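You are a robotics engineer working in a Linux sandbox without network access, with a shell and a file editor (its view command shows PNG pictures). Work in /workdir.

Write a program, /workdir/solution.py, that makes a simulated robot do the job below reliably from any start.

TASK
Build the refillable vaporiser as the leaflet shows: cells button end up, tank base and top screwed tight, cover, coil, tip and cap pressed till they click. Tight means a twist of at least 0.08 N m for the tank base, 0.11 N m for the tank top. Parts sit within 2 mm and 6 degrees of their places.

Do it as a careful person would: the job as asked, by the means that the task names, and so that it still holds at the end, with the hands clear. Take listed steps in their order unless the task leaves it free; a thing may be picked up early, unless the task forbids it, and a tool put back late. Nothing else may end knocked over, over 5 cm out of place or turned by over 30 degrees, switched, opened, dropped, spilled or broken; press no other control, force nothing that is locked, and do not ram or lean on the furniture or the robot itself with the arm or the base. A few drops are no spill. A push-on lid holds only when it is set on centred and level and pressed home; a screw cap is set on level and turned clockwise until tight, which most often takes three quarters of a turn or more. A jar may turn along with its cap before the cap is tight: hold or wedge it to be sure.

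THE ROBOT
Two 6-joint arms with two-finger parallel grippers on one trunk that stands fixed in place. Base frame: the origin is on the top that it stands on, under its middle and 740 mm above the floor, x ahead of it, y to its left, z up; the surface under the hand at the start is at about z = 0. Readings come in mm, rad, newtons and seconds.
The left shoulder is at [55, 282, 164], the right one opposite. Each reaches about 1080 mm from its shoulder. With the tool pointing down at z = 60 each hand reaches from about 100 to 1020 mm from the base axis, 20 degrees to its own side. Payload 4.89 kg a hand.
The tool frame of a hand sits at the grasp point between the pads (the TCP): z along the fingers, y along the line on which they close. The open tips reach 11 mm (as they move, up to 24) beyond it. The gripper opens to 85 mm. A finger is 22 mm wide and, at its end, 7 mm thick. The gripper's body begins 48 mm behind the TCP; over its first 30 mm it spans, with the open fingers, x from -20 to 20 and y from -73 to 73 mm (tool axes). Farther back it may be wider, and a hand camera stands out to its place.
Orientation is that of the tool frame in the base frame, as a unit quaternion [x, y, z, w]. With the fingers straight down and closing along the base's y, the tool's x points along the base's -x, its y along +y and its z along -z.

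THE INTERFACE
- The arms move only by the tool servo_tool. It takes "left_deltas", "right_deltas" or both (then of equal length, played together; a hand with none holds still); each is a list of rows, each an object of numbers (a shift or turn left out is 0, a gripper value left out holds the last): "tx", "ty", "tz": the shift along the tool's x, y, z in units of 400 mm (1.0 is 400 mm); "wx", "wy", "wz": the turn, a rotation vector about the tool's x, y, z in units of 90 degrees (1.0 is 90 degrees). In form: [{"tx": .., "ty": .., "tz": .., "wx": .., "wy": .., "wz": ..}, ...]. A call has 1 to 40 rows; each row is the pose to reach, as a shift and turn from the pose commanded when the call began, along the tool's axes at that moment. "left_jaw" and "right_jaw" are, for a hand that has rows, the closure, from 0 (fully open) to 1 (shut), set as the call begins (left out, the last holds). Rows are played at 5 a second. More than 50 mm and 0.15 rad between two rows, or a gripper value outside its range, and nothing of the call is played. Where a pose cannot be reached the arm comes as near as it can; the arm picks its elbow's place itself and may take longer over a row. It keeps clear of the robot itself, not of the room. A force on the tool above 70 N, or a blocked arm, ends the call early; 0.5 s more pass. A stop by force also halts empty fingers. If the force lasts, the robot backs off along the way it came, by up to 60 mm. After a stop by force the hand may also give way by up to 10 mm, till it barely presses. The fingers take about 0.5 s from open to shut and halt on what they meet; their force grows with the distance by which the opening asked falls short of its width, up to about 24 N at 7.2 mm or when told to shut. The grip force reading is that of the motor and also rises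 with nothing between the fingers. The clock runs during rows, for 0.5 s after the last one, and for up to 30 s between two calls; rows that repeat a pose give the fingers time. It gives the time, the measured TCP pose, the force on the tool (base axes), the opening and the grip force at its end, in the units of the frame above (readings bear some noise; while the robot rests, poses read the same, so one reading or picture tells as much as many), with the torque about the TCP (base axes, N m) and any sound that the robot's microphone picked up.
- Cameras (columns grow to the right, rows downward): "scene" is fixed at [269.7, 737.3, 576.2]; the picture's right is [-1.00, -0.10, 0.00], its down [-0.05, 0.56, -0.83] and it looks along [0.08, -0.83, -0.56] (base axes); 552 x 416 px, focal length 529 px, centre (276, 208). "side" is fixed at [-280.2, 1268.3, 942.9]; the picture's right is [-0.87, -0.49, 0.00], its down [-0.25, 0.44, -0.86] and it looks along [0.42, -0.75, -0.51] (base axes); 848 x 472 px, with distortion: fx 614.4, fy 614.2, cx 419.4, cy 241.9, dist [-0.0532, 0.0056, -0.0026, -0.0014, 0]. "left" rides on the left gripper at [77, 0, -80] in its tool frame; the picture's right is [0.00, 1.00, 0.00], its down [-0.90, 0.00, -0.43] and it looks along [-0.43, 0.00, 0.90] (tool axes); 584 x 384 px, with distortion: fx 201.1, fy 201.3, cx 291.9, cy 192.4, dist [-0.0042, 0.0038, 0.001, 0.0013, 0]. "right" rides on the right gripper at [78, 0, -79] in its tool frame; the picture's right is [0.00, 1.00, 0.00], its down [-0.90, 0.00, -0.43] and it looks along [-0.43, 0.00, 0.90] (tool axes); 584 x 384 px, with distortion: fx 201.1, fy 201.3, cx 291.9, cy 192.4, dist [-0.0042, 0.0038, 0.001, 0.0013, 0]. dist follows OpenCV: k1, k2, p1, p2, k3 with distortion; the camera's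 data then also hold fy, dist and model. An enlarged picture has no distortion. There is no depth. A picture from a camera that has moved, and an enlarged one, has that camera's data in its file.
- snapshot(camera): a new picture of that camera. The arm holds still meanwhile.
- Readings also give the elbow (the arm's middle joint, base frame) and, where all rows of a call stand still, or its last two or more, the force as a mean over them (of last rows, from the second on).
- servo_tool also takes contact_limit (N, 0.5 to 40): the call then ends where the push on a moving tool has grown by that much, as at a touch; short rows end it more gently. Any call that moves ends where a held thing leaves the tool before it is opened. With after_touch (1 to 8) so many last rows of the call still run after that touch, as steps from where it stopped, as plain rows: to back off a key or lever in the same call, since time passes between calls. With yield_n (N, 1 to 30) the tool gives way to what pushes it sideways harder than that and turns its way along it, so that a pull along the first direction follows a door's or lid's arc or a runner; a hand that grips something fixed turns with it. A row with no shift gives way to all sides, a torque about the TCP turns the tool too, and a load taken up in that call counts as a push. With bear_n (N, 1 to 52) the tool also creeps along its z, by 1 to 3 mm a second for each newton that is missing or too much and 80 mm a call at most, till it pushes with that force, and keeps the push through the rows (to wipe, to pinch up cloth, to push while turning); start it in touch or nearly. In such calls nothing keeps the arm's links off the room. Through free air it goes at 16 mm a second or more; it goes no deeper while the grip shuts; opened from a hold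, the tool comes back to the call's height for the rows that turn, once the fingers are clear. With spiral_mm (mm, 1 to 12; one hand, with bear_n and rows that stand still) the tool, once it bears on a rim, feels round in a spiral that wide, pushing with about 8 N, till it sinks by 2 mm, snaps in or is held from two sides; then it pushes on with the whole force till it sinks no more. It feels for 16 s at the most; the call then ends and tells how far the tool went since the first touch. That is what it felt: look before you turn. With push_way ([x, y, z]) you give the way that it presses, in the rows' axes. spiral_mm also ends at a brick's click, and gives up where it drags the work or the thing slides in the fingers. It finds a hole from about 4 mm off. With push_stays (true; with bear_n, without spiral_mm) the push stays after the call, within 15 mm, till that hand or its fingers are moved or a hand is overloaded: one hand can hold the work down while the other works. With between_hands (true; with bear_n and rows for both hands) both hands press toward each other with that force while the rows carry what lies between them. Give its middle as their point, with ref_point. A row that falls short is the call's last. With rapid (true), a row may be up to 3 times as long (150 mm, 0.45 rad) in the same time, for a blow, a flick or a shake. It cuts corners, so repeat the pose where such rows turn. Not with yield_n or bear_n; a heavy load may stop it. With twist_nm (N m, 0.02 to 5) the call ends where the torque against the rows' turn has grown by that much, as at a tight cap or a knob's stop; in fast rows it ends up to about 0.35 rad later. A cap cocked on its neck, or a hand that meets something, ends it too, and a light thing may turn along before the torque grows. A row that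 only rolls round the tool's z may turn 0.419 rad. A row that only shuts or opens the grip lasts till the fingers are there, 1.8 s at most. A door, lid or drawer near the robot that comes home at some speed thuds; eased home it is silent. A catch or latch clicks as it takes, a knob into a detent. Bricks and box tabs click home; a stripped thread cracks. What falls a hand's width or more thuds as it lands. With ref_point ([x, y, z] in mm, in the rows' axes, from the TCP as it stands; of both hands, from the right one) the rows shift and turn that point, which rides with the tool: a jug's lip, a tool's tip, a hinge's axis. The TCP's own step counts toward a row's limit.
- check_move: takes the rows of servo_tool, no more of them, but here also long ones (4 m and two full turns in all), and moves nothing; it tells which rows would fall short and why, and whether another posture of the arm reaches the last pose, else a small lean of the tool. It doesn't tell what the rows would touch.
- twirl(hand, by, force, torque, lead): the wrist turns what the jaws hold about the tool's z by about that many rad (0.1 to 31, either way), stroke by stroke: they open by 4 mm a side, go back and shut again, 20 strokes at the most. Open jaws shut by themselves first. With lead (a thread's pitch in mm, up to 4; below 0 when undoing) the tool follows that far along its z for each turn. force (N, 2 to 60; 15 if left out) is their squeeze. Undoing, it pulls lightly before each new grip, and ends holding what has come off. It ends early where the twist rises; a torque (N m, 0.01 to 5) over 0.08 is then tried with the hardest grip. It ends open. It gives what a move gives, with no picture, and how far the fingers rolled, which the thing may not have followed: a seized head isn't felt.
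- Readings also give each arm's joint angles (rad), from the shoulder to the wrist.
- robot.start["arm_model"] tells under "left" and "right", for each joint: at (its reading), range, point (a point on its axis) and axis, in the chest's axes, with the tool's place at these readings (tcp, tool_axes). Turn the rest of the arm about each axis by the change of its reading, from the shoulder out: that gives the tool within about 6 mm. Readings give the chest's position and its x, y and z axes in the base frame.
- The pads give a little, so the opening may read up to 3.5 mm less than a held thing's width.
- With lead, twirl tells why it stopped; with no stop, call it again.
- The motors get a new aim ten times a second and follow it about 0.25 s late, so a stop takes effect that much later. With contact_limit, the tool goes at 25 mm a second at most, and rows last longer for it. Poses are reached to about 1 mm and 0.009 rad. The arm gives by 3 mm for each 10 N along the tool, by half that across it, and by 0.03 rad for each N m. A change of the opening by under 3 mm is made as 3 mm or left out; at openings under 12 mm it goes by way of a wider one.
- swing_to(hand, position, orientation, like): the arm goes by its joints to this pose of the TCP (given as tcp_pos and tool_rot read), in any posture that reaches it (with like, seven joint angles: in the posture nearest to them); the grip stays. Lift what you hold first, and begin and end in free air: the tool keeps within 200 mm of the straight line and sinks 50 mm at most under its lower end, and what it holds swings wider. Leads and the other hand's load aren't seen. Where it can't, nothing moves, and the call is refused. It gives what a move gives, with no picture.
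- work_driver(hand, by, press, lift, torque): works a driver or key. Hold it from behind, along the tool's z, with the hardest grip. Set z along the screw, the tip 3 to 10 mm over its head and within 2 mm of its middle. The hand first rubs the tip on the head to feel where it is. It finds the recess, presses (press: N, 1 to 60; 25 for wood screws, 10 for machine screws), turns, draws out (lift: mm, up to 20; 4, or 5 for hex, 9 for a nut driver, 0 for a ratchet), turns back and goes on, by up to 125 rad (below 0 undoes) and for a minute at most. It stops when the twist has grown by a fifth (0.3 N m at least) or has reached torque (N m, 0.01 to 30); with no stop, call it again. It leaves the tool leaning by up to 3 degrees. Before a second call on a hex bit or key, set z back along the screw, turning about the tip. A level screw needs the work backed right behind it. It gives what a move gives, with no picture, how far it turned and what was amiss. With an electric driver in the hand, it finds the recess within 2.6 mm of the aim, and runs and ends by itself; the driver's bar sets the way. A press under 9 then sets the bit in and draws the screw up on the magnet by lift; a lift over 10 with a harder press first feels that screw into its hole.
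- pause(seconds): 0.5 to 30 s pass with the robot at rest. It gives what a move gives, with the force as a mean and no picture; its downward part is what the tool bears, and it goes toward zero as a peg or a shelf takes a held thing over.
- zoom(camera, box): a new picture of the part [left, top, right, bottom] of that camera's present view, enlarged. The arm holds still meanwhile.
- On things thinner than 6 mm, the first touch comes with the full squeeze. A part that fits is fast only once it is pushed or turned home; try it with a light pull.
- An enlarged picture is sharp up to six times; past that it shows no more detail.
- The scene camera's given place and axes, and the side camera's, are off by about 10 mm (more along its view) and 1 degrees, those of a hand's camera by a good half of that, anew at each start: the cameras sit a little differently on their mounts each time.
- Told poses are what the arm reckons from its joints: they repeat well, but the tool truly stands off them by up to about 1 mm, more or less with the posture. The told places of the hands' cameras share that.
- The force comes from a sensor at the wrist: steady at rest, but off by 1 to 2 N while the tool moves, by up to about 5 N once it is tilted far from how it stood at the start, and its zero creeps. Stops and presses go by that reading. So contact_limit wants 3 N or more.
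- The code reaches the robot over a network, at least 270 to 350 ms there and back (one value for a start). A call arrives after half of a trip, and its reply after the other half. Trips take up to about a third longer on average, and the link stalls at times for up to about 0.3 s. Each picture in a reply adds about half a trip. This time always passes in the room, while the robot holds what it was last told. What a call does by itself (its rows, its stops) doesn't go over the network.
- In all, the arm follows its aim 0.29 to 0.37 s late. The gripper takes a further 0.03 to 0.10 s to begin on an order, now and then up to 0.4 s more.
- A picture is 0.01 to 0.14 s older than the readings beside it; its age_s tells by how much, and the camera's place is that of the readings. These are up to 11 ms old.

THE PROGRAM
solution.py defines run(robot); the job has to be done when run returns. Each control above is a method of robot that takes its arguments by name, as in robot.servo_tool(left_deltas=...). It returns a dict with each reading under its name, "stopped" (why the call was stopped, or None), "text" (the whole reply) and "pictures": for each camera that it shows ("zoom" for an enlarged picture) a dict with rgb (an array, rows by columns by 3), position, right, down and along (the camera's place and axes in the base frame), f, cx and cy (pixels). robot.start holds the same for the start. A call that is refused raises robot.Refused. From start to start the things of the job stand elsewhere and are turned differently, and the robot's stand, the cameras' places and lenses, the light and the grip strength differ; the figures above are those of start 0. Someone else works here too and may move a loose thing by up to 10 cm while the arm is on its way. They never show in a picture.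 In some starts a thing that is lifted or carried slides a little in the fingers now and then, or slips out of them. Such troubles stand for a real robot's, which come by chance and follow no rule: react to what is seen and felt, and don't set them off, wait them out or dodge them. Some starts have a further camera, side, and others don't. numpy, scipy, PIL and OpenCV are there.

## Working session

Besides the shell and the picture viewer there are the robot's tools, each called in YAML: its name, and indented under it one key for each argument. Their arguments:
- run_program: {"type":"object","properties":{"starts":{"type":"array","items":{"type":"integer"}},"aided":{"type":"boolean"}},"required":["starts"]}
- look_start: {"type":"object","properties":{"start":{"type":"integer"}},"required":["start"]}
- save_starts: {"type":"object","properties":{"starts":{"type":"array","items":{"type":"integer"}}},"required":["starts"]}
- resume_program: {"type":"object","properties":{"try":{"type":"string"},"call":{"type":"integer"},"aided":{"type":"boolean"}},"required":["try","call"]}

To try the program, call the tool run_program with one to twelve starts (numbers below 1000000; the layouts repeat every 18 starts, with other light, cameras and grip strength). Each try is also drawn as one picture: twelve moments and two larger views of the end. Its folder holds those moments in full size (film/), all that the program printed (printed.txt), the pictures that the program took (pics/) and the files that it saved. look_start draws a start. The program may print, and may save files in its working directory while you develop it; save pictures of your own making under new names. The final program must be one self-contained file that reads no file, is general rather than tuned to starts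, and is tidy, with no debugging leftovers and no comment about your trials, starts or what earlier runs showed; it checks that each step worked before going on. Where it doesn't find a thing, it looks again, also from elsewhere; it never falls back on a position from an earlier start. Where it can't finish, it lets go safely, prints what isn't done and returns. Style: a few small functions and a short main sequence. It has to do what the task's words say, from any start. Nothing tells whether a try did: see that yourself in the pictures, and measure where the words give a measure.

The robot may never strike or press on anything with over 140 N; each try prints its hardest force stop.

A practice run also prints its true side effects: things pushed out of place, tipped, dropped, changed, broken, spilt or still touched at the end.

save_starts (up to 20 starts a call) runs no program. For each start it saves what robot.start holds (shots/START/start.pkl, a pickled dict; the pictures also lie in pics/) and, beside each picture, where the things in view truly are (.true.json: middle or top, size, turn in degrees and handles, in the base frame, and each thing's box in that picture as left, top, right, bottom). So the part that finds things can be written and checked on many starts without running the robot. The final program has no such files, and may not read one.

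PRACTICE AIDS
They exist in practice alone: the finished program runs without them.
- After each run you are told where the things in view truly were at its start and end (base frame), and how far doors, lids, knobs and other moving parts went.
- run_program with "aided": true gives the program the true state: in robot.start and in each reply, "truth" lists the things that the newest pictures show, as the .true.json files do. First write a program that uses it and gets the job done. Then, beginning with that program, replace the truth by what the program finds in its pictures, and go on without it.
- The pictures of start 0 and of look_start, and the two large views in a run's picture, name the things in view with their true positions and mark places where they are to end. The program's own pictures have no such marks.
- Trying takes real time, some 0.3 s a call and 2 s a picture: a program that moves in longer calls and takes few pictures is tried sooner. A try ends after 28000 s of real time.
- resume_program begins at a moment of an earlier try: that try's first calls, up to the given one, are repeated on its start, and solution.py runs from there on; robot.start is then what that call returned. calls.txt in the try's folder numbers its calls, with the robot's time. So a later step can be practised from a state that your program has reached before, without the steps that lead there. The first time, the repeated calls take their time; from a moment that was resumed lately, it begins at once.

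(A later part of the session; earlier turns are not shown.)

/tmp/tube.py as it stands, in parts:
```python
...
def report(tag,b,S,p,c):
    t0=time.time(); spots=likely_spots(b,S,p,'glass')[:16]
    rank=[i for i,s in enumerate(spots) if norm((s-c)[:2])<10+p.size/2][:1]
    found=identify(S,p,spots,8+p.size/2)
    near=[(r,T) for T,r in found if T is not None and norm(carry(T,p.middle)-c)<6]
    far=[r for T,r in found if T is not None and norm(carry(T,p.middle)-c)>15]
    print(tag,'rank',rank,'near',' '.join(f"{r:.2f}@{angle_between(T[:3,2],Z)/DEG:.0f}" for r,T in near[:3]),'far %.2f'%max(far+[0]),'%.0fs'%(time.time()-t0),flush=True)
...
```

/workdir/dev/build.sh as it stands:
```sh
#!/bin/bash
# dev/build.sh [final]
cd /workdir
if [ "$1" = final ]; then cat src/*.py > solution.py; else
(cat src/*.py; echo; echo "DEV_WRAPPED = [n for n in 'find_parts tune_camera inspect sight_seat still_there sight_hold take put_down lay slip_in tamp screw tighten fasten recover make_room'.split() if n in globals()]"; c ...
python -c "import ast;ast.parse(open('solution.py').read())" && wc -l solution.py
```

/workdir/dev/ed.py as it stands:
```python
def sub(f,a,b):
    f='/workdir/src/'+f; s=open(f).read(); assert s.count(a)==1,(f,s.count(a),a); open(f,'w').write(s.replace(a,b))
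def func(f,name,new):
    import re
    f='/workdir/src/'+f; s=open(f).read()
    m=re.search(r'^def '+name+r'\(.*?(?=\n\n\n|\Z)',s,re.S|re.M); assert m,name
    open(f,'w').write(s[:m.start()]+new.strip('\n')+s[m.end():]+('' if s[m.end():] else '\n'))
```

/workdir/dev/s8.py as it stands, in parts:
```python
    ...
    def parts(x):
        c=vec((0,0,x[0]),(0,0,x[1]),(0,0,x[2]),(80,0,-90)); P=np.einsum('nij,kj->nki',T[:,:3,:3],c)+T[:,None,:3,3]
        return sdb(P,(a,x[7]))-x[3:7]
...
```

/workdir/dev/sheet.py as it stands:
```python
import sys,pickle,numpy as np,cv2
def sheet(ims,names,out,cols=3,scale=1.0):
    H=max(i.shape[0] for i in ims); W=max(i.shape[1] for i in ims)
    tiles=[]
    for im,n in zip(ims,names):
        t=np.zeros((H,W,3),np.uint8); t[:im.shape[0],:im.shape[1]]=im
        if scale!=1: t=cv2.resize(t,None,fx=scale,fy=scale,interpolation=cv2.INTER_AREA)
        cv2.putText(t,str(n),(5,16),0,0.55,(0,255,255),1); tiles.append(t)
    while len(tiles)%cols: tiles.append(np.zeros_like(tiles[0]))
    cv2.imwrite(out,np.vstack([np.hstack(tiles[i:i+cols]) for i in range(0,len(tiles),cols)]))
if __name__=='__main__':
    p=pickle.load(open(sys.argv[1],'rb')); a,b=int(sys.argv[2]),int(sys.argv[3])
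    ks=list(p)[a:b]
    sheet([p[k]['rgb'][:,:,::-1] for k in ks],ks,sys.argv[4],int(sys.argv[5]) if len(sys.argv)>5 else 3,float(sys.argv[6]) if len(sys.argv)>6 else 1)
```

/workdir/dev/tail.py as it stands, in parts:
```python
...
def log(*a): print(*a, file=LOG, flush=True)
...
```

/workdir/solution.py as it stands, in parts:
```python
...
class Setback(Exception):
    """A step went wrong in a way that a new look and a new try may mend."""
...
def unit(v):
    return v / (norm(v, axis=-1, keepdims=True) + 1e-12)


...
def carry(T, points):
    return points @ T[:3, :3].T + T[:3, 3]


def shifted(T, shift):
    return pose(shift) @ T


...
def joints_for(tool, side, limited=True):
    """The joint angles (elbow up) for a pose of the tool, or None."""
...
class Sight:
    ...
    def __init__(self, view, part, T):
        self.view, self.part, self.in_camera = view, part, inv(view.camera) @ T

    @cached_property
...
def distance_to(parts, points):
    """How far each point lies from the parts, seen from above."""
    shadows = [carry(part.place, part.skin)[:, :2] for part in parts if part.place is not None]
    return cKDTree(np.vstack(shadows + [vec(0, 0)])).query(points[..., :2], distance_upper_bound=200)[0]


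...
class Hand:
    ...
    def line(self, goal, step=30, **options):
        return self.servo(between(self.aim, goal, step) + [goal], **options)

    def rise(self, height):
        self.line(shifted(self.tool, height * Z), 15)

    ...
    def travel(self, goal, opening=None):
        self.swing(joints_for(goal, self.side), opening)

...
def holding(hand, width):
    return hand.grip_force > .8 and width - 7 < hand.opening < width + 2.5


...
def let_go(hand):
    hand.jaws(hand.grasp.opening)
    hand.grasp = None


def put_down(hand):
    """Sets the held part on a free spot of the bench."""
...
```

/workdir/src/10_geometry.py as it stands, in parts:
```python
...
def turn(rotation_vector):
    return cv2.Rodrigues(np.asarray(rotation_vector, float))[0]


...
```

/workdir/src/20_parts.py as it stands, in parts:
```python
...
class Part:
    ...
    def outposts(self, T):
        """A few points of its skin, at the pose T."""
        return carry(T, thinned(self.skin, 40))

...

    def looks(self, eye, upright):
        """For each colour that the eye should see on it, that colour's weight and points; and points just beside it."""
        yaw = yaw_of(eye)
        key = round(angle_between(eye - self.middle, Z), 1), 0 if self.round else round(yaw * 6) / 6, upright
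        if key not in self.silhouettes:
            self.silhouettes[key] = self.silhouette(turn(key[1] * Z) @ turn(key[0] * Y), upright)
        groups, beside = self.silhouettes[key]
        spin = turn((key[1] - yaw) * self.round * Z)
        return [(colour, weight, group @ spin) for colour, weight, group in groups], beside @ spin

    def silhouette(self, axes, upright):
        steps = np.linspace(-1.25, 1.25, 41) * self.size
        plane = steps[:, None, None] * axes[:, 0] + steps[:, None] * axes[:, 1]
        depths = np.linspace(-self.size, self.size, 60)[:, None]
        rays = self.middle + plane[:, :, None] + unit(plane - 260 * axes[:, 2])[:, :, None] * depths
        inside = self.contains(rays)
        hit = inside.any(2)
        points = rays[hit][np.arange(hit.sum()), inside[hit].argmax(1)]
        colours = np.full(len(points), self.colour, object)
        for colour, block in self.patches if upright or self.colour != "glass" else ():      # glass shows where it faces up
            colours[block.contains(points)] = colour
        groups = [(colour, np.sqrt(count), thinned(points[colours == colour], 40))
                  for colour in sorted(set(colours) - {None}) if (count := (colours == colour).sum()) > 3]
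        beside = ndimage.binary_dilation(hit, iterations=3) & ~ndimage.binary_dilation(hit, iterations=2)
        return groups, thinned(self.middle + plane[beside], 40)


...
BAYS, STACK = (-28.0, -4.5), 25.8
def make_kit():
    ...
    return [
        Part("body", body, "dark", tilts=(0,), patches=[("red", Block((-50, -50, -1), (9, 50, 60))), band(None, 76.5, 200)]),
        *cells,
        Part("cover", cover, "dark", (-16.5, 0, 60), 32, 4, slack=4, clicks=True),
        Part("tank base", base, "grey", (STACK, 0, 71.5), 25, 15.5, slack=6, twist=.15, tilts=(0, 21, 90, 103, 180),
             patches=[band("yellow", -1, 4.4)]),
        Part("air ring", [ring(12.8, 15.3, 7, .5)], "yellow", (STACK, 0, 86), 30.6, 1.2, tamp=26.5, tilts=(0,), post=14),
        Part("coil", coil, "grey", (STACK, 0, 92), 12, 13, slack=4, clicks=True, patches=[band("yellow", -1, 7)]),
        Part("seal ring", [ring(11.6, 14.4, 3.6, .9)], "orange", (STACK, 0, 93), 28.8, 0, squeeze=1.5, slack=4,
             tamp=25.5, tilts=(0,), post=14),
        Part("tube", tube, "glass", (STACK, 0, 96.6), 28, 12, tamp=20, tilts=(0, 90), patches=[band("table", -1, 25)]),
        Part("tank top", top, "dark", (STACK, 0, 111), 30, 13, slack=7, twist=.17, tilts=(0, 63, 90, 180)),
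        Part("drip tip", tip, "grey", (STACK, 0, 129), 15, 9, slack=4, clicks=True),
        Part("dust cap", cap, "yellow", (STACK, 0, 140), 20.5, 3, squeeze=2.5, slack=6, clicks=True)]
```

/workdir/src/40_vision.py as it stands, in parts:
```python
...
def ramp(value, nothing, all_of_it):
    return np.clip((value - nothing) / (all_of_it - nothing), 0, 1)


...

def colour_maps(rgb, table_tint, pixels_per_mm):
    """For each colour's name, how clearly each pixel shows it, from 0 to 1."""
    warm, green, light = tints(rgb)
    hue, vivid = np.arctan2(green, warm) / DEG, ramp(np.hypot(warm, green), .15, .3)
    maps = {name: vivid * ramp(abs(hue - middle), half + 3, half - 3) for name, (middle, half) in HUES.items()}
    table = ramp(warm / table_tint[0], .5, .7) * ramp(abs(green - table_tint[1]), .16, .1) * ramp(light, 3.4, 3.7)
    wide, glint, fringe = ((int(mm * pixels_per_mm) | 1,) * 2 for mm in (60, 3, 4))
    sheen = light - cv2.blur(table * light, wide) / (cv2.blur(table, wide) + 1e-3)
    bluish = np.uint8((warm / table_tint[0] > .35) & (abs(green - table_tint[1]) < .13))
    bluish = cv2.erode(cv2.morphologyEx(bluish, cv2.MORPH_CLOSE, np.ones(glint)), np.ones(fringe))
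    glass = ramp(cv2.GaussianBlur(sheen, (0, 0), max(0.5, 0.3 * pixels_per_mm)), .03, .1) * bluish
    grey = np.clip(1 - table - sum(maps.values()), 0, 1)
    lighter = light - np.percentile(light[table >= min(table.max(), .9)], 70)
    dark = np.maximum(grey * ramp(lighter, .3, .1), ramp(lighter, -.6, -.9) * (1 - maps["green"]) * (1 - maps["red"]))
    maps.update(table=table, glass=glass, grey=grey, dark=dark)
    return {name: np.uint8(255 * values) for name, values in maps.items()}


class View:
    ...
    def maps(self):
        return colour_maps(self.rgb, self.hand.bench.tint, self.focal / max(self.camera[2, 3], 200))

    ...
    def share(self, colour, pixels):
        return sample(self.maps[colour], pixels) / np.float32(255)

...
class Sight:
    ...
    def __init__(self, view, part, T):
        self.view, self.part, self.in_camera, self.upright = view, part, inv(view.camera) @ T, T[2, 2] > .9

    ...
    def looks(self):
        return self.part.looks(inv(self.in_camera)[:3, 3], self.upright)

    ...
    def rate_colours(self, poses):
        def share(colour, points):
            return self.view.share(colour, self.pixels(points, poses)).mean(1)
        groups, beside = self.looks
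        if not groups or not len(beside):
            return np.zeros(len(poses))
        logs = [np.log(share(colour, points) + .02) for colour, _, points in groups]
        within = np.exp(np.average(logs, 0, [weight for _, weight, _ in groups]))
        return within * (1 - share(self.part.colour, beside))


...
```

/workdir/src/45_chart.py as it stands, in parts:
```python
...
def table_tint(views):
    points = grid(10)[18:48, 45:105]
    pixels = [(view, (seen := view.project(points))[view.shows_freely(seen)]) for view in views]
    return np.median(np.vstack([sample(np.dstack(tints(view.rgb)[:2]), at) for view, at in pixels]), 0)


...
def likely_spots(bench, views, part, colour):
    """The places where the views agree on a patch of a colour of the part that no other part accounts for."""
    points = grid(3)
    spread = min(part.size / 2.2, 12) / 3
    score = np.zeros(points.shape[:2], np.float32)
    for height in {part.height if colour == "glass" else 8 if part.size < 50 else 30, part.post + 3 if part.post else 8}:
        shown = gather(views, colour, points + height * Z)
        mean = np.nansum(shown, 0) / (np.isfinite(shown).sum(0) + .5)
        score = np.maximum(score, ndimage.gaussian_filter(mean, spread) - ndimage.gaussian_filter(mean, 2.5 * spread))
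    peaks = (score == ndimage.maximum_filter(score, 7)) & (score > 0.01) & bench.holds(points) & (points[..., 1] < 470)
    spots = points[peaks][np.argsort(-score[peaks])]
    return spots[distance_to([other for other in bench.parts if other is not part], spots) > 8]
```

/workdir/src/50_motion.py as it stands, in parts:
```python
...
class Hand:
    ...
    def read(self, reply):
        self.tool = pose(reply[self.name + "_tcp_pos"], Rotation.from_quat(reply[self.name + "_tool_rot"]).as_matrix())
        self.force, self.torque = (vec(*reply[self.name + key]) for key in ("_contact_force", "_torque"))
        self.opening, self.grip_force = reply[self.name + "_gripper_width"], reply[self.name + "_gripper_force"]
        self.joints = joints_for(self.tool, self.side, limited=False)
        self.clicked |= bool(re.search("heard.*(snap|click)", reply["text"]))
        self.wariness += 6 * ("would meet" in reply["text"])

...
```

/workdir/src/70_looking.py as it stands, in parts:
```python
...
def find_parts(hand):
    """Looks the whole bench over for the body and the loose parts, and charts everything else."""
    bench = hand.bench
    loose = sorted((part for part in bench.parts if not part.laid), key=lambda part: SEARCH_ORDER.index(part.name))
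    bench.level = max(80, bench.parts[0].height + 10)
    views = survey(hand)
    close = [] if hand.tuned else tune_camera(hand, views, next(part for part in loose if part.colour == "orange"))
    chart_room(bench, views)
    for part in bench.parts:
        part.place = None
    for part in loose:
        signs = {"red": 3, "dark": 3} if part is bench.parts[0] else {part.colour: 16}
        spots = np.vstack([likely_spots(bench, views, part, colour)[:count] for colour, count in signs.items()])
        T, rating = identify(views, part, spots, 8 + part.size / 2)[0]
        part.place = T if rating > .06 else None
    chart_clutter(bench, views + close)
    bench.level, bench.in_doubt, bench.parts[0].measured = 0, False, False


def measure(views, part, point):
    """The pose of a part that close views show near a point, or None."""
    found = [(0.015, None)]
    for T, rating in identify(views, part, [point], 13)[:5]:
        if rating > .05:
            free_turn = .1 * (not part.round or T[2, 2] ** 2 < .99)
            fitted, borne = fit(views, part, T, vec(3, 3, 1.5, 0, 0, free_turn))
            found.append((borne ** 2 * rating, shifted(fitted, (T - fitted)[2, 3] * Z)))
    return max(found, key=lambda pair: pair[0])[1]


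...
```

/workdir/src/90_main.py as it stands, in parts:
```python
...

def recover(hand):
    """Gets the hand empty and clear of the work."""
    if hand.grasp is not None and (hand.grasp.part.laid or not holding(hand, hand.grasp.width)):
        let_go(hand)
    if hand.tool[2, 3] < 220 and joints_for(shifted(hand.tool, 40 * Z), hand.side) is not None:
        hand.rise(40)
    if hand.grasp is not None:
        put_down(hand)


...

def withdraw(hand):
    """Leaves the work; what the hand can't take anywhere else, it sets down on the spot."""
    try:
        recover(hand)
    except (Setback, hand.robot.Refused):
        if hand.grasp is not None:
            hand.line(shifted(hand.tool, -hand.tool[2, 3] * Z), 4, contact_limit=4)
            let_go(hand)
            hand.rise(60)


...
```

```bash
cd /workdir; cat > /tmp/e.py <<'E'
exec(open('/workdir/dev/ed.py').read())
s=open('/workdir/src/40_vision.py').read()
a=s.index('    wide, glint, fringe ='); b=s.index('    grey = np.clip(1 - table')
s=s[:a]+'''    glass = glass_map(warm, green, light, table, table_tint, pixels_per_mm)
'''+s[b:]
s=s.replace('''def colour_maps(rgb''','''def glass_map(warm, green, light, table, table_tint, pixels_per_mm):
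    """Glass shows where it faces up: its rim as a light ridge, its flank as a patch lighter and paler than the table."""
    def over_table(values):
        return cv2.GaussianBlur(values, (0, 0), blur) - cv2.blur(table * values, wide) / (cv2.blur(table, wide) + 1e-3)
    blur = max(0.8, 0.5 * pixels_per_mm)
    wide, narrow, glint, fringe = ((int(mm * pixels_per_mm) | 1,) * 2 for mm in (60, 7, 3, 5))
    rim = ramp(cv2.morphologyEx(cv2.GaussianBlur(light, (0, 0), blur), cv2.MORPH_TOPHAT, np.ones(narrow)), .025, .08)
    flank = ramp(over_table(light), .04, .12) * ramp(over_table(warm), .015, .05)
    bluish = np.uint8((warm / table_tint[0] > .4) & (abs(green - table_tint[1]) < .13))
    whole = cv2.erode(cv2.morphologyEx(bluish, cv2.MORPH_CLOSE, np.ones(glint)), np.ones(fringe))
    return np.maximum(rim * (cv2.erode(table, np.ones(fringe)) > .3), flank * whole)


def colour_maps(rgb''')
open('/workdir/src/40_vision.py','w').write(s)
E
python /tmp/e.py; (python /tmp/tube.py 0 1 2 3 4 5 6 7 8 9 10 11 12 13 > /tmp/o1 2>&1 &  python /tmp/tube.py 14 15 16 17 x > /tmp/o2 2>&1; wait); cat /tmp/o1 /tmp/o2
```

```text
0 rank [4] near 0.21@0 far 0.09 2s
1 rank [4] near 0.31@0 far 0.13 1s
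2 rank [3] near 0.26@0 far 0.10 1s
3 rank [2] near 0.36@0 far 0.09 1s
4 rank [9] near 0.33@0 far 0.09 1s
5 rank [4] near 0.38@0 0.08@90 0.07@90 far 0.11 2s
6 rank [3] near 0.35@0 far 0.11 1s
7 rank [13] near 0.41@0 far 0.07 1s
8 rank [12] near 0.34@0 far 0.08 1s
9 rank [] near  far 0.08 2s
10 rank [8] near 0.18@0 far 0.10 2s
11 rank [4] near 0.26@0 far 0.07 1s
12 rank [] near  far 0.11 2s
13 rank [7] near 0.28@0 far 0.10 1s
14 rank [13] near 0.26@0 far 0.10 2s
15 rank [10] near 0.29@0 far 0.08 1s
16 rank [] near 0.29@0 far 0.11 1s
17 rank [5] near 0.29@0 far 0.11 1s
6 rank [2] near 0.26@0 far 0.07 2s
  close [335, 337] 0.32/0.64@0,0 e1.0
348 rank [0] near 0.14@90 0.14@90 0.13@0 far 0.05 2s
  close [390, 392] 0.12/0.55@90,129 e1.2 | 0.12/0.55@90,129 e1.2 | 0.11/0.54@90,129 e1.2 | 0.10/0.54@90,129 e1.2 | 0.09/0.30@90,35 e1.5
395 rank [0] near 0.12@0 0.11@90 0.11@90 far 0.05 2s
  close [437, 439] 0.10/0.36@90,39 e1.1 | 0.10/0.35@90,38 e2.4 | 0.09/0.35@90,129 e2.6 | 0.09/0.52@90,129 e1.8 | 0.09/0.35@90,129 e2.6
442 rank [0] near 0.13@90 0.13@0 0.12@90 far 0.04 2s
  close [484, 486] 0.18/0.53@90,129 e0.9 | 0.16/0.52@90,129 e0.9 | 0.14/0.53@90,129 e0.9 | 0.14/0.54@90,129 e0.9 | 0.10/0.28@90,38 e2.0
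489 rank [0] near 0.14@90 0.14@0 0.14@90 far 0.03 2s
  close [531, 533] 0.14/0.51@90,129 e0.5 | 0.14/0.48@90,128 e0.8 | 0.11/0.50@90,129 e0.6 | 0.11/0.51@90,129 e0.5 | 0.07/0.25@90,39 e1.3
536 rank [0] near 0.13@90 0.12@0 0.12@90 far 0.05 2s
578 rank [0] near 0.12@90 0.12@90 0.12@0 far 0.06 2s
620 rank [0] near 0.14@90 0.14@0 0.13@90 far 0.04 2s
662 rank [0] near 0.12@0 0.11@90 0.11@90 far 0.04 2s
  close [704, 706] 0.11/0.38@90,129 e1.1 | 0.10/0.38@90,129 e1.1 | 0.08/0.39@90,129 e1.1 | 0.08/0.39@90,129 e1.1 | 0.07/0.25@90,38 e1.4
709 rank [0] near 0.11@0 0.10@90 0.10@90 far 0.08 2s
750 rank [0] near 0.12@0 0.11@90 0.11@90 far 0.04 2s
```

```bash
cd /workdir; cat > /tmp/e.py <<'E'
exec(open('/workdir/dev/ed.py').read())
func('40_vision.py','glass_map','''
def glass_maps(warm, green, light, table, table_tint, pixels_per_mm):
    """Glass shows where it faces up: a rim as a light ridge, a flank as a sheen that is lighter and paler than the table."""
    def over_table(values):
        return cv2.GaussianBlur(values, (0, 0), blur) - cv2.blur(table * values, wide) / (cv2.blur(table, wide) + 1e-3)
    blur = max(0.8, 0.5 * pixels_per_mm)
    wide, narrow, glint, fringe = ((int(mm * pixels_per_mm) | 1,) * 2 for mm in (60, 7, 3, 5))
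    ridge = cv2.morphologyEx(cv2.GaussianBlur(light, (0, 0), blur), cv2.MORPH_TOPHAT, np.ones(narrow))
    bluish = np.uint8((warm / table_tint[0] > .4) & (abs(green - table_tint[1]) < .13))
    bluish = cv2.erode(cv2.morphologyEx(bluish, cv2.MORPH_CLOSE, np.ones(glint)), np.ones(glint))
    return {"glass": ramp(ridge, .025, .08) * (cv2.erode(table, np.ones(fringe)) > .3),
            "sheen": ramp(over_table(light), .04, .12) * ramp(over_table(warm), 0, .04) * bluish}
''')
sub('40_vision.py','''    glass = glass_map(warm, green, light, table, table_tint, pixels_per_mm)
''','')
sub('40_vision.py','''    maps.update(table=table, glass=glass, grey=grey, dark=dark)''','''    maps.update(glass_maps(warm, green, light, table, table_tint, pixels_per_mm), table=table, grey=grey, dark=dark)''')
sub('20_parts.py','''    def looks(self, eye, upright):''','''    def looks(self, eye, main_colour):''')
sub('20_parts.py','''round(yaw * 6) / 6, upright
''','''round(yaw * 6) / 6, main_colour
''')
sub('20_parts.py','''@ turn(key[0] * Y), upright)''','''@ turn(key[0] * Y), main_colour)''')
sub('20_parts.py','''    def silhouette(self, axes, upright):''','''    def silhouette(self, axes, main_colour):''')
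sub('20_parts.py','''np.full(len(points), self.colour, object)''','''np.full(len(points), main_colour, object)''')
sub('20_parts.py','''self.patches if upright or self.colour != "glass" else ():      # glass shows where it faces up''','''self.patches if main_colour == self.colour else ():''')
sub('40_vision.py','''self.view, self.part, self.in_camera, self.upright = view, part, inv(view.camera) @ T, T[2, 2] > .9''','''self.view, self.part, self.in_camera = view, part, inv(view.camera) @ T
        self.colour = "sheen" if part.colour == "glass" and T[2, 2] < .9 else part.colour''')
sub('40_vision.py','''[:3, 3], self.upright)''','''[:3, 3], self.colour)''')
sub('40_vision.py','''share(self.part.colour, beside)''','''share(self.colour, beside)''')
sub('70_looking.py','''        signs = {"red": 3, "dark": 3} if part is bench.parts[0] else {part.colour: 16}
''','''        signs = {"body": {"red": 3, "dark": 3}, "tube": {"glass": 10, "sheen": 6}}.get(part.name, {part.colour: 16})
''')
sub('45_chart.py','''{part.height if colour == "glass" else 8''','''{part.height if colour == "glass" else 16 if colour == "sheen" else 8''')
E
python /tmp/e.py; sed -i "s/spots=likely_spots(b,S,p,'glass')\[:16\]/spots=np.vstack([likely_spots(b,S,p,'glass')[:10],likely_spots(b,S,p,'sheen')[:6]])/" /tmp/tube.py; cp /tmp/tube.py dev/tube.py; (python /tmp/tube.py 0 1 2 3 4 5 6 7 8 9 10 11 12 13 > /tmp/o1 2>&1 &  python /tmp/tube.py 14 15 16 17 x > /tmp/o2 2>&1; wait); cat /tmp/o1 /tmp/o2
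```

```text
0 rank [0] near 0.21@0 far 0.10 3s
1 rank [0] near 0.30@0 far 0.13 2s
2 rank [0] near 0.26@0 far 0.10 2s
3 rank [0] near 0.36@0 far 0.09 2s
4 rank [0] near 0.32@0 far 0.09 2s
5 rank [0] near 0.38@0 far 0.11 2s
6 rank [0] near 0.35@0 far 0.10 2s
7 rank [0] near 0.40@0 far 0.06 2s
8 rank [0] near 0.33@0 far 0.08 1s
9 rank [0] near 0.25@0 far 0.08 2s
10 rank [0] near 0.17@0 far 0.10 2s
11 rank [0] near 0.26@0 far 0.03 1s
12 rank [0] near 0.22@0 far 0.11 2s
13 rank [0] near 0.30@0 far 0.10 2s
14 rank [0] near 0.26@0 far 0.11 2s
15 rank [1] near 0.29@0 far 0.09 2s
16 rank [0] near 0.32@0 far 0.12 2s
17 rank [0] near 0.29@0 far 0.11 2s
6 rank [0] near 0.26@0 far 0.04 2s
  close [335, 337] 0.27/0.64@0,0 e1.0
348 rank [0] near 0.15@90 0.15@90 0.13@90 far 0.05 2s
  close [390, 392] 0.13/0.54@90,129 e1.2 | 0.13/0.55@90,129 e1.2 | 0.12/0.54@90,129 e1.2 | 0.11/0.55@90,129 e1.2 | 0.10/0.29@90,35 e1.4
395 rank [0] near 0.12@90 0.12@90 0.12@90 far 0.05 2s
  close [437, 439] 0.11/0.36@90,38 e2.2 | 0.10/0.35@90,129 e2.6 | 0.10/0.36@90,39 e1.2 | 0.10/0.35@90,129 e2.6 | 0.09/0.52@90,129 e1.7
442 rank [0] near 0.16@90 0.14@90 0.12@90 far 0.03 2s
  close [484, 486] 0.19/0.53@90,129 e0.9 | 0.17/0.52@90,129 e0.9 | 0.14/0.53@90,129 e0.9 | 0.14/0.54@90,129 e0.9 | 0.11/0.28@90,38 e1.8
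489 rank [1] near 0.15@90 0.14@90 0.13@90 far 0.04 2s
  close [531, 533] 0.16/0.51@90,129 e0.5 | 0.16/0.48@90,128 e0.8 | 0.13/0.51@90,129 e0.5 | 0.12/0.50@90,129 e0.6 | 0.08/0.25@90,39 e1.3
536 rank [1] near 0.13@90 0.12@90 0.11@90 far 0.06 2s
578 rank [2] near 0.14@90 0.13@90 0.12@90 far 0.06 2s
620 rank [0] near 0.15@90 0.13@90 0.12@90 far 0.06 2s
662 rank [1] near 0.12@90 0.12@90 0.10@90 far 0.04 2s
  close [704, 706] 0.11/0.38@90,129 e1.1 | 0.11/0.35@90,129 e1.1 | 0.08/0.38@90,129 e1.1 | 0.08/0.38@90,129 e1.1 | 0.08/0.21@90,39 e1.4
709 rank [5] near 0.12@90 0.11@90 0.10@90 far 0.08 2s
750 rank [0] near 0.11@90 0.11@90 0.11@90 far 0.05 2s
```

```bash
cd /workdir; sed -i 's/identify(views, part, \[point\], 13)\[:5\]/identify(views, part, [point], 13)[:8]/' src/70_looking.py; for r in 025_start0 026_start4 026_start5 026_start9; do echo == $r; grep -E "jaw=27.3" -A3 runs/$r/log.txt | grep -E "^   #" | cut -c1-120 | head -14; done
```

```text
== 025_start0
   #332 t644 l2 jaw=27.3 p 333.2 -131.1 37.3 F -1.6 -0.1 1 Tz 0.0 w 28.8 2.7 
   #333 t645 l4  p 334.8 -131 58 F -0.7 -0.4 -0.2 Tz -0.01 w 28.8 3.1 
   #334 t650 l19  p 378.7 133.1 155.9 F -0.8 0 0.5 Tz 0.02 w 28.8 3.5 
== 026_start4
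   #307 t613 l2 jaw=27.3 p 283.3 -179.9 37.3 F 0.3 0.1 0.6 Tz -0.01 w 28.9 2.8 
   #308 t615 l4  p 282.6 -179.7 57.8 F -0.1 0.4 -0.5 Tz -0.02 w 28.9 3.3 
   #309 t619 l17  p 343.7 44.6 156.3 F 0.1 0.2 0.4 Tz 0.01 w 28.9 2.9 
== 026_start5
   #327 t641 l2 jaw=27.3 p 234.4 -231.7 38.3 F 0.4 -0.1 0.4 Tz -0.01 w 28.4 2.9 hardest press of base, trunk or arm so f
   #328 t642 l3  p 234.5 -232 57.9 F -0.2 0.6 -0.4 Tz -0.02 w 28.4 3.0 hardest press of base, trunk or arm so far: 68 N 
   #329 t647 l20  p 141.9 210.3 156.7 F 0.1 0.1 0.4 Tz 0.0 w 28.4 2.8 hardest press of base, trunk or arm so far: 68 N |
== 026_start9
   #657 t1398 l2 jaw=27.3 p 232.7 -135.6 38.8 F -1.2 -0.4 0.5 Tz -0.03 w 28.4 3.5 
   #658 t1400 l4  p 232.5 -135.1 58.6 F -0.6 -0.2 -0.3 Tz -0.04 w 28.4 4.0 
   #659 t1410 l40  p 226.5 31.1 236.8 F 0.3 0.1 0.9 Tz 0.02 w 28.4 3.2 
   #677 t1442 l2 jaw=27.3 p 200.4 40.2 23.8 F 0.3 -0.3 1.3 Tz 0.03 w 27.6 0.8 
   #678 t1444 l2 jaw=40.8 p 200.4 40.2 23.7 F 0 0.4 0.7 Tz 0.04 w 40.4 0.0 
   #730 t1544 l2 jaw=27.3 p 200.5 39.8 24.2 F 0 0 0.5 Tz 0.02 w 27.6 1.1 
   #731 t1546 l3  p 199.7 40.3 43.9 F -0.1 -0.2 -0.2 Tz -0.01 w 27.2 0.0 
   #784 t1646 l2 jaw=27.3 p 200.2 40.7 24.1 F 0.6 -0.4 1.4 Tz 0.0 w 27.6 0.8 
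   #785 t1648 l2 jaw=40.8 p 200.2 40.7 24 F 0.2 -0.3 0.9 Tz 0.01 w 40.4 0.0 
   #837 t1741 l2 jaw=27.3 p 200.5 41 24 F 0.2 -0.4 1.2 Tz 0.0 w 28.0 1.3 
   #838 t1743 l3  p 199.9 41.3 43.8 F -0.2 -0.4 0.3 Tz -0.03 w 27.2 0.0 
   #891 t1837 l2 jaw=27.3 p 199.9 40.9 24.4 F -0.1 -0.5 1 Tz 0.0 w 27.6 0.9 
   #892 t1838 l3  p 199.5 41.4 43.4 F 0.2 -0.3 0.5 Tz -0.01 w 27.2 0.0 
   #946 t1936 l2 jaw=27.3 p 199.7 40.6 24.1 F 0 -0.3 1.3 Tz -0.01 w 27.6 0.6 
```

```bash
cd /workdir; ls runs/026_start5/k*seal* runs/026_start9/k*seal* | head -40; cat dev/ks.py
```

```text
runs/026_start5/k064_inspect_seal_ring_319.jpg
runs/026_start5/k065_inspect_seal_ring_321.jpg
runs/026_start5/k066_sight_hold_seal_ring_326.jpg
runs/026_start5/k067_sight_hold_seal_ring_326.jpg
runs/026_start5/k068_sight_hold_seal_ring_331.jpg
runs/026_start5/k069_sight_hold_seal_ring_331.jpg
runs/026_start9/k124_inspect_seal_ring_649.jpg
runs/026_start9/k125_inspect_seal_ring_651.jpg
runs/026_start9/k126_sight_hold_seal_ring_656.jpg
runs/026_start9/k127_sight_hold_seal_ring_656.jpg
runs/026_start9/k128_sight_hold_seal_ring_661.jpg
runs/026_start9/k129_sight_hold_seal_ring_661.jpg
runs/026_start9/k132_inspect_seal_ring_669.jpg
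runs/026_start9/k133_inspect_seal_ring_671.jpg
runs/026_start9/k134_sight_hold_seal_ring_676.jpg
runs/026_start9/k135_sight_hold_seal_ring_676.jpg
runs/026_start9/k140_inspect_seal_ring_722.jpg
runs/026_start9/k141_inspect_seal_ring_724.jpg
runs/026_start9/k142_sight_hold_seal_ring_729.jpg
runs/026_start9/k143_sight_hold_seal_ring_729.jpg
runs/026_start9/k148_inspect_seal_ring_776.jpg
runs/026_start9/k149_inspect_seal_ring_778.jpg
runs/026_start9/k150_sight_hold_seal_ring_783.jpg
runs/026_start9/k151_sight_hold_seal_ring_783.jpg
runs/026_start9/k156_inspect_seal_ring_829.jpg
runs/026_start9/k157_inspect_seal_ring_831.jpg
runs/026_start9/k158_sight_hold_seal_ring_836.jpg
runs/026_start9/k159_sight_hold_seal_ring_836.jpg
runs/026_start9/k164_inspect_seal_ring_883.jpg
runs/026_start9/k165_inspect_seal_ring_885.jpg
runs/026_start9/k166_sight_hold_seal_ring_890.jpg
runs/026_start9/k167_sight_hold_seal_ring_890.jpg
runs/026_start9/k172_inspect_seal_ring_938.jpg
runs/026_start9/k173_inspect_seal_ring_940.jpg
runs/026_start9/k174_sight_hold_seal_ring_945.jpg
runs/026_start9/k175_sight_hold_seal_ring_945.jpg
runs/026_start9/k180_inspect_seal_ring_991.jpg
runs/026_start9/k181_inspect_seal_ring_993.jpg
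runs/026_start9/k182_sight_hold_seal_ring_998.jpg
runs/026_start9/k183_sight_hold_seal_ring_998.jpg
import sys,glob,cv2
sys.path.insert(0,'/workdir/dev')
from sheet import sheet
d=sys.argv[1]; out=sys.argv[2]; cols=int(sys.argv[3]); scale=float(sys.argv[4]); ids=sys.argv[5:]
fs=[]
for i in ids:
    if '-' in i:
        a,b=map(int,i.split('-')); r=range(a,b+1)
    else: r=[int(i)]
    for k in r: fs+=sorted(glob.glob(f'{d}/k{k:03d}_*.jpg'))
sheet([cv2.imread(f) for f in fs],[f.split('/')[-1][1:-4] for f in fs],out,cols,scale)
```

```bash
cd /workdir; for r in runs/02[1-6]_*; do echo "== $r"; grep -E "PRINT|left the tool|thud" $r/log.txt | sed -E 's/ +/ /g' | cut -c1-150 | uniq | head -12; done
```

```text
== runs/021_start2
PRINT The vaporiser is built.
== runs/022_start0
PRINT Setback: the air ring is not on its seat
PRINT Setback: the air ring is not where it was seen
PRINT Not done: air ring, coil, seal ring, tube, tank top, drip tip, dust cap
== runs/022_start1
PRINT Setback: the cover has moved
PRINT Setback: the cover is not where it was seen
PRINT Setback: the seal ring is not home
PRINT Setback: the body is not where it was seen
PRINT Not done: drip tip, dust cap
== runs/022_start11
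PRINT Setback: the tank base has moved
PRINT Setback: the tank base is not where it was seen
PRINT Setback: the fingers missed the tank base
PRINT Setback: the tank base is not where it was seen
PRINT Setback: there is no way to take the tank base
PRINT Not done: tank base, air ring, coil, seal ring, tube, tank top, drip tip, dust cap
== runs/022_start9
 #103 t236 l39 p 401.4 284.6 122 F 0.1 -0.3 0.3 Tz 0.0 w 9.6 0.0 heard: thud | stopped in row 31 the held thing left the tool
PRINT Setback: the left arm fell short: stopped in row 31 (left hand): the held thing left the tool; the commanded pose is now the measured one
PRINT Setback: the body is not where it was seen
PRINT Not done: air ring, coil, seal ring, tube, tank top, drip tip, dust cap
== runs/023_start0
PRINT Setback: the body has moved
PRINT Not done: cover, tank base, air ring, coil, seal ring, tube, tank top, drip tip, dust cap
== runs/023_start1
PRINT Setback: the body has moved
PRINT Setback: the tank top has moved
PRINT Setback: the tank top is not where it was seen
PRINT Not done: tank top, drip tip, dust cap
== runs/023_start11
PRINT Setback: the body has moved
PRINT Setback: the cover has moved
PRINT Setback: the body has moved
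PRINT Not done: cover, tank base, air ring, coil, seal ring, tube, tank top, drip tip, dust cap
== runs/023_start9
PRINT Setback: the fingers met something on their way to the second cell
PRINT Not done: second cell, cover, tank base, air ring, coil, seal ring, tube, tank top, drip tip, dust cap
== runs/024_start2
== runs/025_start0
PRINT Setback: the cover has moved
PRINT The vaporiser is built.
== runs/025_start1
PRINT Setback: the coil has moved
 #377 t745 l2 jaw=27.3 p 333.3 -130.7 38.4 F 0.9 -1.2 0 Tz 0.0 w 28.4 2.4 stopped in row 2 the held thing left the tool
PRINT The vaporiser is built.
== runs/025_start11
PRINT Setback: the cover has moved
PRINT Setback: the tank base has moved
PRINT The vaporiser is built.
== runs/025_start6
PRINT Setback: the fingers missed the body
PRINT Setback: the cover has moved
PRINT Setback: the left arm finds no free way
PRINT Not done: air ring, coil, seal ring, tube, tank top, drip tip, dust cap
== runs/025_start9
 #171 t366 l24 p 250.4 154 121.6 F -0.2 -0.2 0.5 Tz 0.01 w 41.6 0.1 heard: thud | stopped in row 15 the held thing left the tool
PRINT Setback: the left arm fell short: stopped in row 15 (left hand): the held thing left the tool; the commanded pose is now the measured one
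PRINT Setback: the cover doesn't go onto its seat
 #531 t1016 l4 p 200.4 38.4 51.9 F 0.4 -0.1 0.1 Tz 0.02 w 22.8 0.1 stopped in row 4 the held thing left the tool
PRINT Setback: the cover has slipped out
PRINT Setback: the cover doesn't go onto its seat
PRINT Setback: the cover has slid in the fingers
PRINT Setback: the cover doesn't go onto its seat
PRINT Setback: the cover has slid in the fingers
PRINT Setback: the cover doesn't go onto its seat
PRINT Not done: cover, tank base, air ring, coil, seal ring, tube, tank top, drip tip, dust cap
== runs/026_start3
PRINT Setback: the left arm fell short: None
PRINT Setback: the fingers met something on their way to the coil
PRINT Setback: the left arm fell short: None
PRINT Setback: the fingers met something on their way to the coil
PRINT Setback: the left arm fell short: None
PRINT Not done: coil, seal ring, tube, tank top, drip tip, dust cap
== runs/026_start4
 #321 t640 l2 p 344.3 44.8 129.9 F 0 0.4 -0.3 Tz -0.02 w 25.5 0.2 stopped in row 2 the held thing left the tool
PRINT Setback: the seal ring is not home
 #342 t677 l2 p 343.9 45.5 125.7 F -0.5 0.4 2.1 Tz -0.02 w 25.9 1.8 stopped in row 2 the held thing left the tool
PRINT Setback: the seal ring is not home
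PRINT The vaporiser is built.
== runs/026_start5
PRINT Setback: the tank base binds before it is down
PRINT The vaporiser is built.
== runs/026_start6
 #345 t664 l22 p 359.2 -3.7 252.3 F -0.3 0 0 Tz 0.0 w 19.5 0.0 heard: thud | stopped in row 11 the held thing left the tool
PRINT Setback: the left arm fell short: stopped in row 11 (left hand): the held thing left the tool; the commanded pose is now the measured one
PRINT Setback: the tube is not where it was seen
PRINT Setback: there is no way to take the tube
PRINT Setback: the tube is not where it was seen
PRINT Setback: there is no way to take the tube
PRINT Not done: tube, tank top, drip tip, dust cap
== runs/026_start7
PRINT Setback: the right arm fell short: stopped in row 13 (right hand): the force on the tool passed its limit at 78 N (the readings are from after t
PRINT Setback: the right arm fell short: stopped in row 4 (right hand): the force on the tool passed its limit at 101 N (the readings are from after t
PRINT Setback: the right arm fell short: stopped in row 3 (right hand): the force on the tool passed its limit at 79 N (the readings are from after th
PRINT Setback: the right arm fell short: stopped in row 3 (right hand): the force on the tool passed its limit at 81 N (the readings are from after th
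PRINT Setback: the right arm fell short: None
PRINT Setback: the left arm fell short: None
PRINT Setback: the left arm finds no free way
PRINT Setback: the left arm fell short: None
PRINT Setback: the left arm finds no free way
PRINT Setback: the left arm fell short: None
PRINT Setback: row 1 steps farther than a row can; nothing moved
PRINT Not done: coil, seal ring, tube, tank top, drip tip, dust cap
== runs/026_start9
 #125 t254 l4 p 200.7 27.4 57.7 F 0.2 -0.4 -0.9 Tz -0.01 w 10.0 0.1 stopped in row 4 the held thing left the tool
PRINT Setback: the second cell has slipped out
PRINT Setback: the cover has moved
PRINT Setback: the coil has moved
PRINT Setback: the fingers missed the seal ring
PRINT Setback: the seal ring has slipped out
PRINT Setback: the fingers missed the seal ring
PRINT Setback: the seal ring has slipped out
PRINT Setback: the fingers missed the seal ring
PRINT Setback: the seal ring has slipped out
PRINT Not done: seal ring, tube, tank top, drip tip, dust capgrep: runs/024_start2/log.txt: No such file or directory
```

```bash
cd /workdir; cat > /tmp/e.py <<'E'
exec(open('/workdir/dev/ed.py').read())
sub('20_parts.py','''(STACK, 0, 93), 28.8, 0, squeeze=1.5''','''(STACK, 0, 93), 28.8, -1.2, squeeze=1.5''')
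func('90_main.py','recover','''
def recover(hand, body):
    """Gets the hand empty and clear of the work. What has slipped out over its seat may lie there."""
    if (grasp := hand.grasp) is not None and (grasp.part.laid or not holding(hand, grasp.width)):
        if grasp.for_building and body.place is not None:
            grasp.part.laid |= norm((hand.tool @ grasp.hold)[:2, 3] - carry(body.place, grasp.part.seat)[:2]) < 5
        let_go(hand)
    if hand.tool[2, 3] < 220 and joints_for(shifted(hand.tool, 40 * Z), hand.side) is not None:
        hand.rise(40)
    if hand.grasp is not None:
        put_down(hand)
''')
sub('90_main.py','''                recover(hand)
            troubled''','''                recover(hand, body)
            troubled''')
sub('90_main.py','''def withdraw(hand):''','''def withdraw(hand, body):''')
sub('90_main.py','''        recover(hand)
    except''','''        recover(hand, body)
    except''')
sub('90_main.py','''    withdraw(hand)
''','''    withdraw(hand, body)
''')
E
python /tmp/e.py
cat > dev/tail_drop.py <<'E'

_lay = lay; DROPPED = set()
def lay(hand, body, part, seat):
    if part.name not in DROPPED and part.name != 'first cell':
        DROPPED.add(part.name)
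        chance = np.random.default_rng(int(abs(hand.tool[0, 3]) * 1000))
        for _ in range(20):
            k = chance.uniform(.25, .7); T = hand.tool.copy(); T[:3, 3] = hand.tool[:3, 3] * (1 - k) + seat[:3, 3] * k
            T[2, 3] = 0; T[2, 3] = max(95, body.height + 15) - part.outposts(T @ hand.grasp.hold)[:, 2].min()
            if distance_to([body], T[:3, 3]) > 45 and joints_for(T, 1) is not None:
                try: hand.travel(T); break
                except Setback: pass
        log('DROP', part.name, hand.tool[:3, 3])
        hand.line(shifted(hand.tool, unit((seat - hand.tool)[:3, 3] * (1, 1, 0)) * 25), 15, opening=hand.grasp.opening)
        raise Setback(f'TEST dropped the {part.name}')
    return _lay(hand, body, part, seat)
E
dev/build.sh; cat dev/tail_drop.py >> solution.py
```

```text
1718 solution.py
```

run_program:
  starts: [8,13,15]
  aided: true

```text
start 8: the program crashed; ended at 133 s after 69 calls; force stops 0; side effects: none; picture: runs/031_start8/film.png
truly, at the start (base frame, mm): vaporiser body middle [186.0, 156.0, 38.0], turned 126.0 degrees; battery cell middle [338.0, 213.0, 33.0], turned -79.0 degrees; battery cell middle [98.0, 59.0, 33.0], turned 161.0 degrees; air ring middle [234.0, -79.0, 17.0], turned -90.0 degrees; seal ring middle [234.0, -131.0, 16.0], turned -90.0 degrees; tank tube middle [247.0, 336.0, 13.0], turned 142.0 degrees; cell cover middle [189.0, 36.0, 8.0], turned -138.0 degrees; tank base middle [148.0, -43.0, 15.0], turned -57.0 degrees; heating coil middle [48.0, 114.0, 6.0], turned -63.0 degrees; tank top middle [126.0, -107.0, 12.0], turned 49.0 degrees; drip tip middle [198.0, -214.0, 8.0], turned -9.0 degrees; dust cap middle [424.0, -186.0, 7.0], turned 96.0 degrees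; leaflet middle [508.0, 87.0, 133.0], turned -95.0 degrees; dosing plunger middle [284.0, 406.0, 63.0], turned -90.0 degrees; dosing plunger middle [284.0, 450.0, 63.0], turned -90.0 degrees; leaflet middle [508.0, 665.0, 133.0], turned -90.0 degrees
truly, at the end (base frame, mm): vaporiser body middle [186.0, 156.0, 38.0], turned 126.0 degrees; battery cell middle [338.0, 213.0, 33.0], turned -79.0 degrees; battery cell middle [98.0, 59.0, 33.0], turned 161.0 degrees; air ring middle [234.0, -79.0, 17.0], turned -90.0 degrees; seal ring middle [234.0, -131.0, 16.0], turned -90.0 degrees; tank tube middle [247.0, 336.0, 13.0], turned 142.0 degrees; cell cover middle [189.0, 36.0, 8.0], turned -138.0 degrees; tank base middle [148.0, -43.0, 15.0], turned -57.0 degrees; heating coil middle [48.0, 114.0, 6.0], turned -63.0 degrees; tank top middle [126.0, -107.0, 12.0], turned 49.0 degrees; drip tip middle [198.0, -214.0, 8.0], turned -9.0 degrees; dust cap middle [424.0, -186.0, 7.0], turned 96.0 degrees; dosing plunger middle [284.0, 406.0, 63.0], turned -90.0 degrees; thumb nut middle [194.0, 415.0, 9.0], turned -90.0 degrees; dosing plunger middle [284.0, 450.0, 63.0], turned -90.0 degrees; dosing plunger middle [284.0, 494.0, 63.0], turned -90.0 degrees
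Traceback (most recent call last):
  File "solution.py", line 1716, in run
    try: _run(robot)
         ~~~~^^^^^^^
  File "solution.py", line 1625, in run
    if not build_in(hand, body, part):
           ~~~~~~~~^^^^^^^^^^^^^^^^^^
  File "solution.py", line 1598, in build_in
    advance(hand, body, part)
    ~~~~~~~^^^^^^^^^^^^^^^^^^
  File "solution.py", line 1573, in advance
    if fetch(hand, part):
       ~~~~~^^^^^^^^^^^^
  File "solution.py", line 1537, in fetch
    inspect(hand, part, yaw_of(-choose_grasp(hand, part, checked=False).tool[:3, 0]))
                                ~~~~~~~~~~~~^^^^^^^^^^^^^^^^^^^^^^^^^^^
  File "solution.py", line 1690, in g
    if after: after(r, *a, **k)
              ~~~~~^^^^^^^^^^^^
TypeError: <lambda>() got an unexpected keyword argument 'checked'

start 13: the program crashed; ended at 135 s after 68 calls; force stops 0; side effects: none; picture: runs/031_start13/film.png
truly, at the start (base frame, mm): vaporiser body middle [146.0, 162.0, 38.0], turned -122.0 degrees; battery cell middle [324.0, 183.0, 33.0], turned -22.0 degrees; battery cell middle [230.0, 37.0, 33.0], turned 166.0 degrees; air ring middle [234.0, -129.0, 17.0], turned -90.0 degrees; seal ring middle [234.0, -181.0, 16.0], turned -90.0 degrees; tank tube middle [67.0, -92.0, 13.0], turned -34.0 degrees; cell cover middle [341.0, 278.0, 8.0], turned -141.0 degrees; tank base middle [144.0, -321.0, 15.0], turned -63.0 degrees; heating coil middle [206.0, -48.0, 6.0], turned -129.0 degrees; tank top middle [284.0, -45.0, 12.0], turned -86.0 degrees; drip tip middle [173.0, 44.0, 8.0], turned 41.0 degrees; dust cap middle [131.0, 57.0, 7.0], turned -89.0 degrees; leaflet middle [505.0, 41.0, 133.0], turned -90.0 degrees; dosing plunger middle [284.0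, 356.0, 63.0], turned -90.0 degrees; dosing plunger middle [284.0, 400.0, 63.0], turned -90.0 degrees; dosing plunger middle [284.0, 444.0, 63.0], turned -90.0 degrees
truly, at the end (base frame, mm): vaporiser body middle [146.0, 162.0, 38.0], turned -122.0 degrees; battery cell middle [324.0, 183.0, 33.0], turned -22.0 degrees; battery cell middle [230.0, 37.0, 33.0], turned 166.0 degrees; air ring middle [234.0, -129.0, 17.0], turned -90.0 degrees; seal ring middle [234.0, -181.0, 16.0], turned -90.0 degrees; tank tube middle [67.0, -92.0, 13.0], turned -34.0 degrees; cell cover middle [341.0, 278.0, 8.0], turned -141.0 degrees; tank base middle [144.0, -321.0, 15.0], turned -63.0 degrees; heating coil middle [206.0, -48.0, 6.0], turned -129.0 degrees; tank top middle [284.0, -45.0, 12.0], turned -86.0 degrees; drip tip middle [173.0, 44.0, 8.0], turned 41.0 degrees; dust cap middle [131.0, 57.0, 7.0], turned -89.0 degrees; dosing plunger middle [284.0, 356.0, 63.0], turned -90.0 degrees; thumb nut middle [194.0, 365.0, 9.0], turned -90.0 degrees; dosing plunger middle [284.0, 400.0, 63.0], turned -90.0 degrees; thumb nut middle [194.0, 435.0, 9.0], turned -90.0 degrees
Traceback (most recent call last):
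  File "solution.py", line 1716, in run
    try: _run(robot)
         ~~~~^^^^^^^
  File "solution.py", line 1625, in run
    if not build_in(hand, body, part):
           ~~~~~~~~^^^^^^^^^^^^^^^^^^
  File "solution.py", line 1598, in build_in
    advance(hand, body, part)
    ~~~~~~~^^^^^^^^^^^^^^^^^^
  File "solution.py", line 1573, in advance
    if fetch(hand, part):
       ~~~~~^^^^^^^^^^^^
  File "solution.py", line 1537, in fetch
    inspect(hand, part, yaw_of(-choose_grasp(hand, part, checked=False).tool[:3, 0]))
                                ~~~~~~~~~~~~^^^^^^^^^^^^^^^^^^^^^^^^^^^
  File "solution.py", line 1690, in g
    if after: after(r, *a, **k)
              ~~~~~^^^^^^^^^^^^
TypeError: <lambda>() got an unexpected keyword argument 'checked'

start 15: the program crashed; ended at 135 s after 68 calls; force stops 0; side effects: none; picture: runs/031_start15/film.png
truly, at the start (base frame, mm): vaporiser body middle [219.0, -21.0, 38.0], turned -122.0 degrees; battery cell middle [206.0, 216.0, 33.0], turned -77.0 degrees; battery cell middle [194.0, -168.0, 33.0], turned -82.0 degrees; air ring middle [284.0, -179.0, 17.0], turned -90.0 degrees; seal ring middle [284.0, -231.0, 16.0], turned -90.0 degrees; tank tube middle [408.0, -24.0, 13.0], turned 26.0 degrees; cell cover middle [124.0, 88.0, 8.0], turned 2.0 degrees; tank base middle [225.0, -274.0, 15.0], turned -87.0 degrees; heating coil middle [349.0, -344.0, 6.0], turned 128.0 degrees; tank top middle [291.0, -91.0, 12.0], turned 75.0 degrees; drip tip middle [392.0, -113.0, 8.0], turned 84.0 degrees; dust cap middle [354.0, -18.0, 7.0], turned 106.0 degrees; leaflet middle [573.0, -31.0, 133.0], turned -94.0 degrees; dosing plunger middle [334.0, 306.0, 63.0], turned -90.0 degrees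; dosing plunger middle [334.0, 350.0, 63.0], turned -90.0 degrees; dosing plunger middle [334.0, 394.0, 63.0], turned -90.0 degrees
truly, at the end (base frame, mm): vaporiser body middle [219.0, -21.0, 38.0], turned -122.0 degrees; battery cell middle [206.0, 216.0, 33.0], turned -77.0 degrees; battery cell middle [194.0, -168.0, 33.0], turned -82.0 degrees; air ring middle [284.0, -179.0, 17.0], turned -90.0 degrees; seal ring middle [284.0, -231.0, 16.0], turned -90.0 degrees; tank tube middle [408.0, -24.0, 13.0], turned 26.0 degrees; cell cover middle [124.0, 88.0, 8.0], turned 2.0 degrees; tank base middle [225.0, -274.0, 15.0], turned -87.0 degrees; heating coil middle [349.0, -344.0, 6.0], turned 128.0 degrees; tank top middle [291.0, -91.0, 12.0], turned 75.0 degrees; drip tip middle [392.0, -113.0, 8.0], turned 84.0 degrees; dust cap middle [354.0, -18.0, 7.0], turned 106.0 degrees; leaflet middle [573.0, -31.0, 133.0], turned -94.0 degrees; dosing plunger middle [334.0, 306.0, 63.0], turned -90.0 degrees; thumb nut middle [244.0, 315.0, 9.0], turned -90.0 degrees
Traceback (most recent call last):
  File "solution.py", line 1716, in run
    try: _run(robot)
         ~~~~^^^^^^^
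  File "solution.py", line 1625, in run
    if not build_in(hand, body, part):
           ~~~~~~~~^^^^^^^^^^^^^^^^^^
  File "solution.py", line 1598, in build_in
    advance(hand, body, part)
    ~~~~~~~^^^^^^^^^^^^^^^^^^
  File "solution.py", line 1573, in advance
    if fetch(hand, part):
       ~~~~~^^^^^^^^^^^^
  File "solution.py", line 1537, in fetch
    inspect(hand, part, yaw_of(-choose_grasp(hand, part, checked=False).tool[:3, 0]))
                                ~~~~~~~~~~~~^^^^^^^^^^^^^^^^^^^^^^^^^^^
  File "solution.py", line 1690, in g
    if after: after(r, *a, **k)
              ~~~~~^^^^^^^^^^^^
TypeError: <lambda>() got an unexpected keyword argument 'checked'
```

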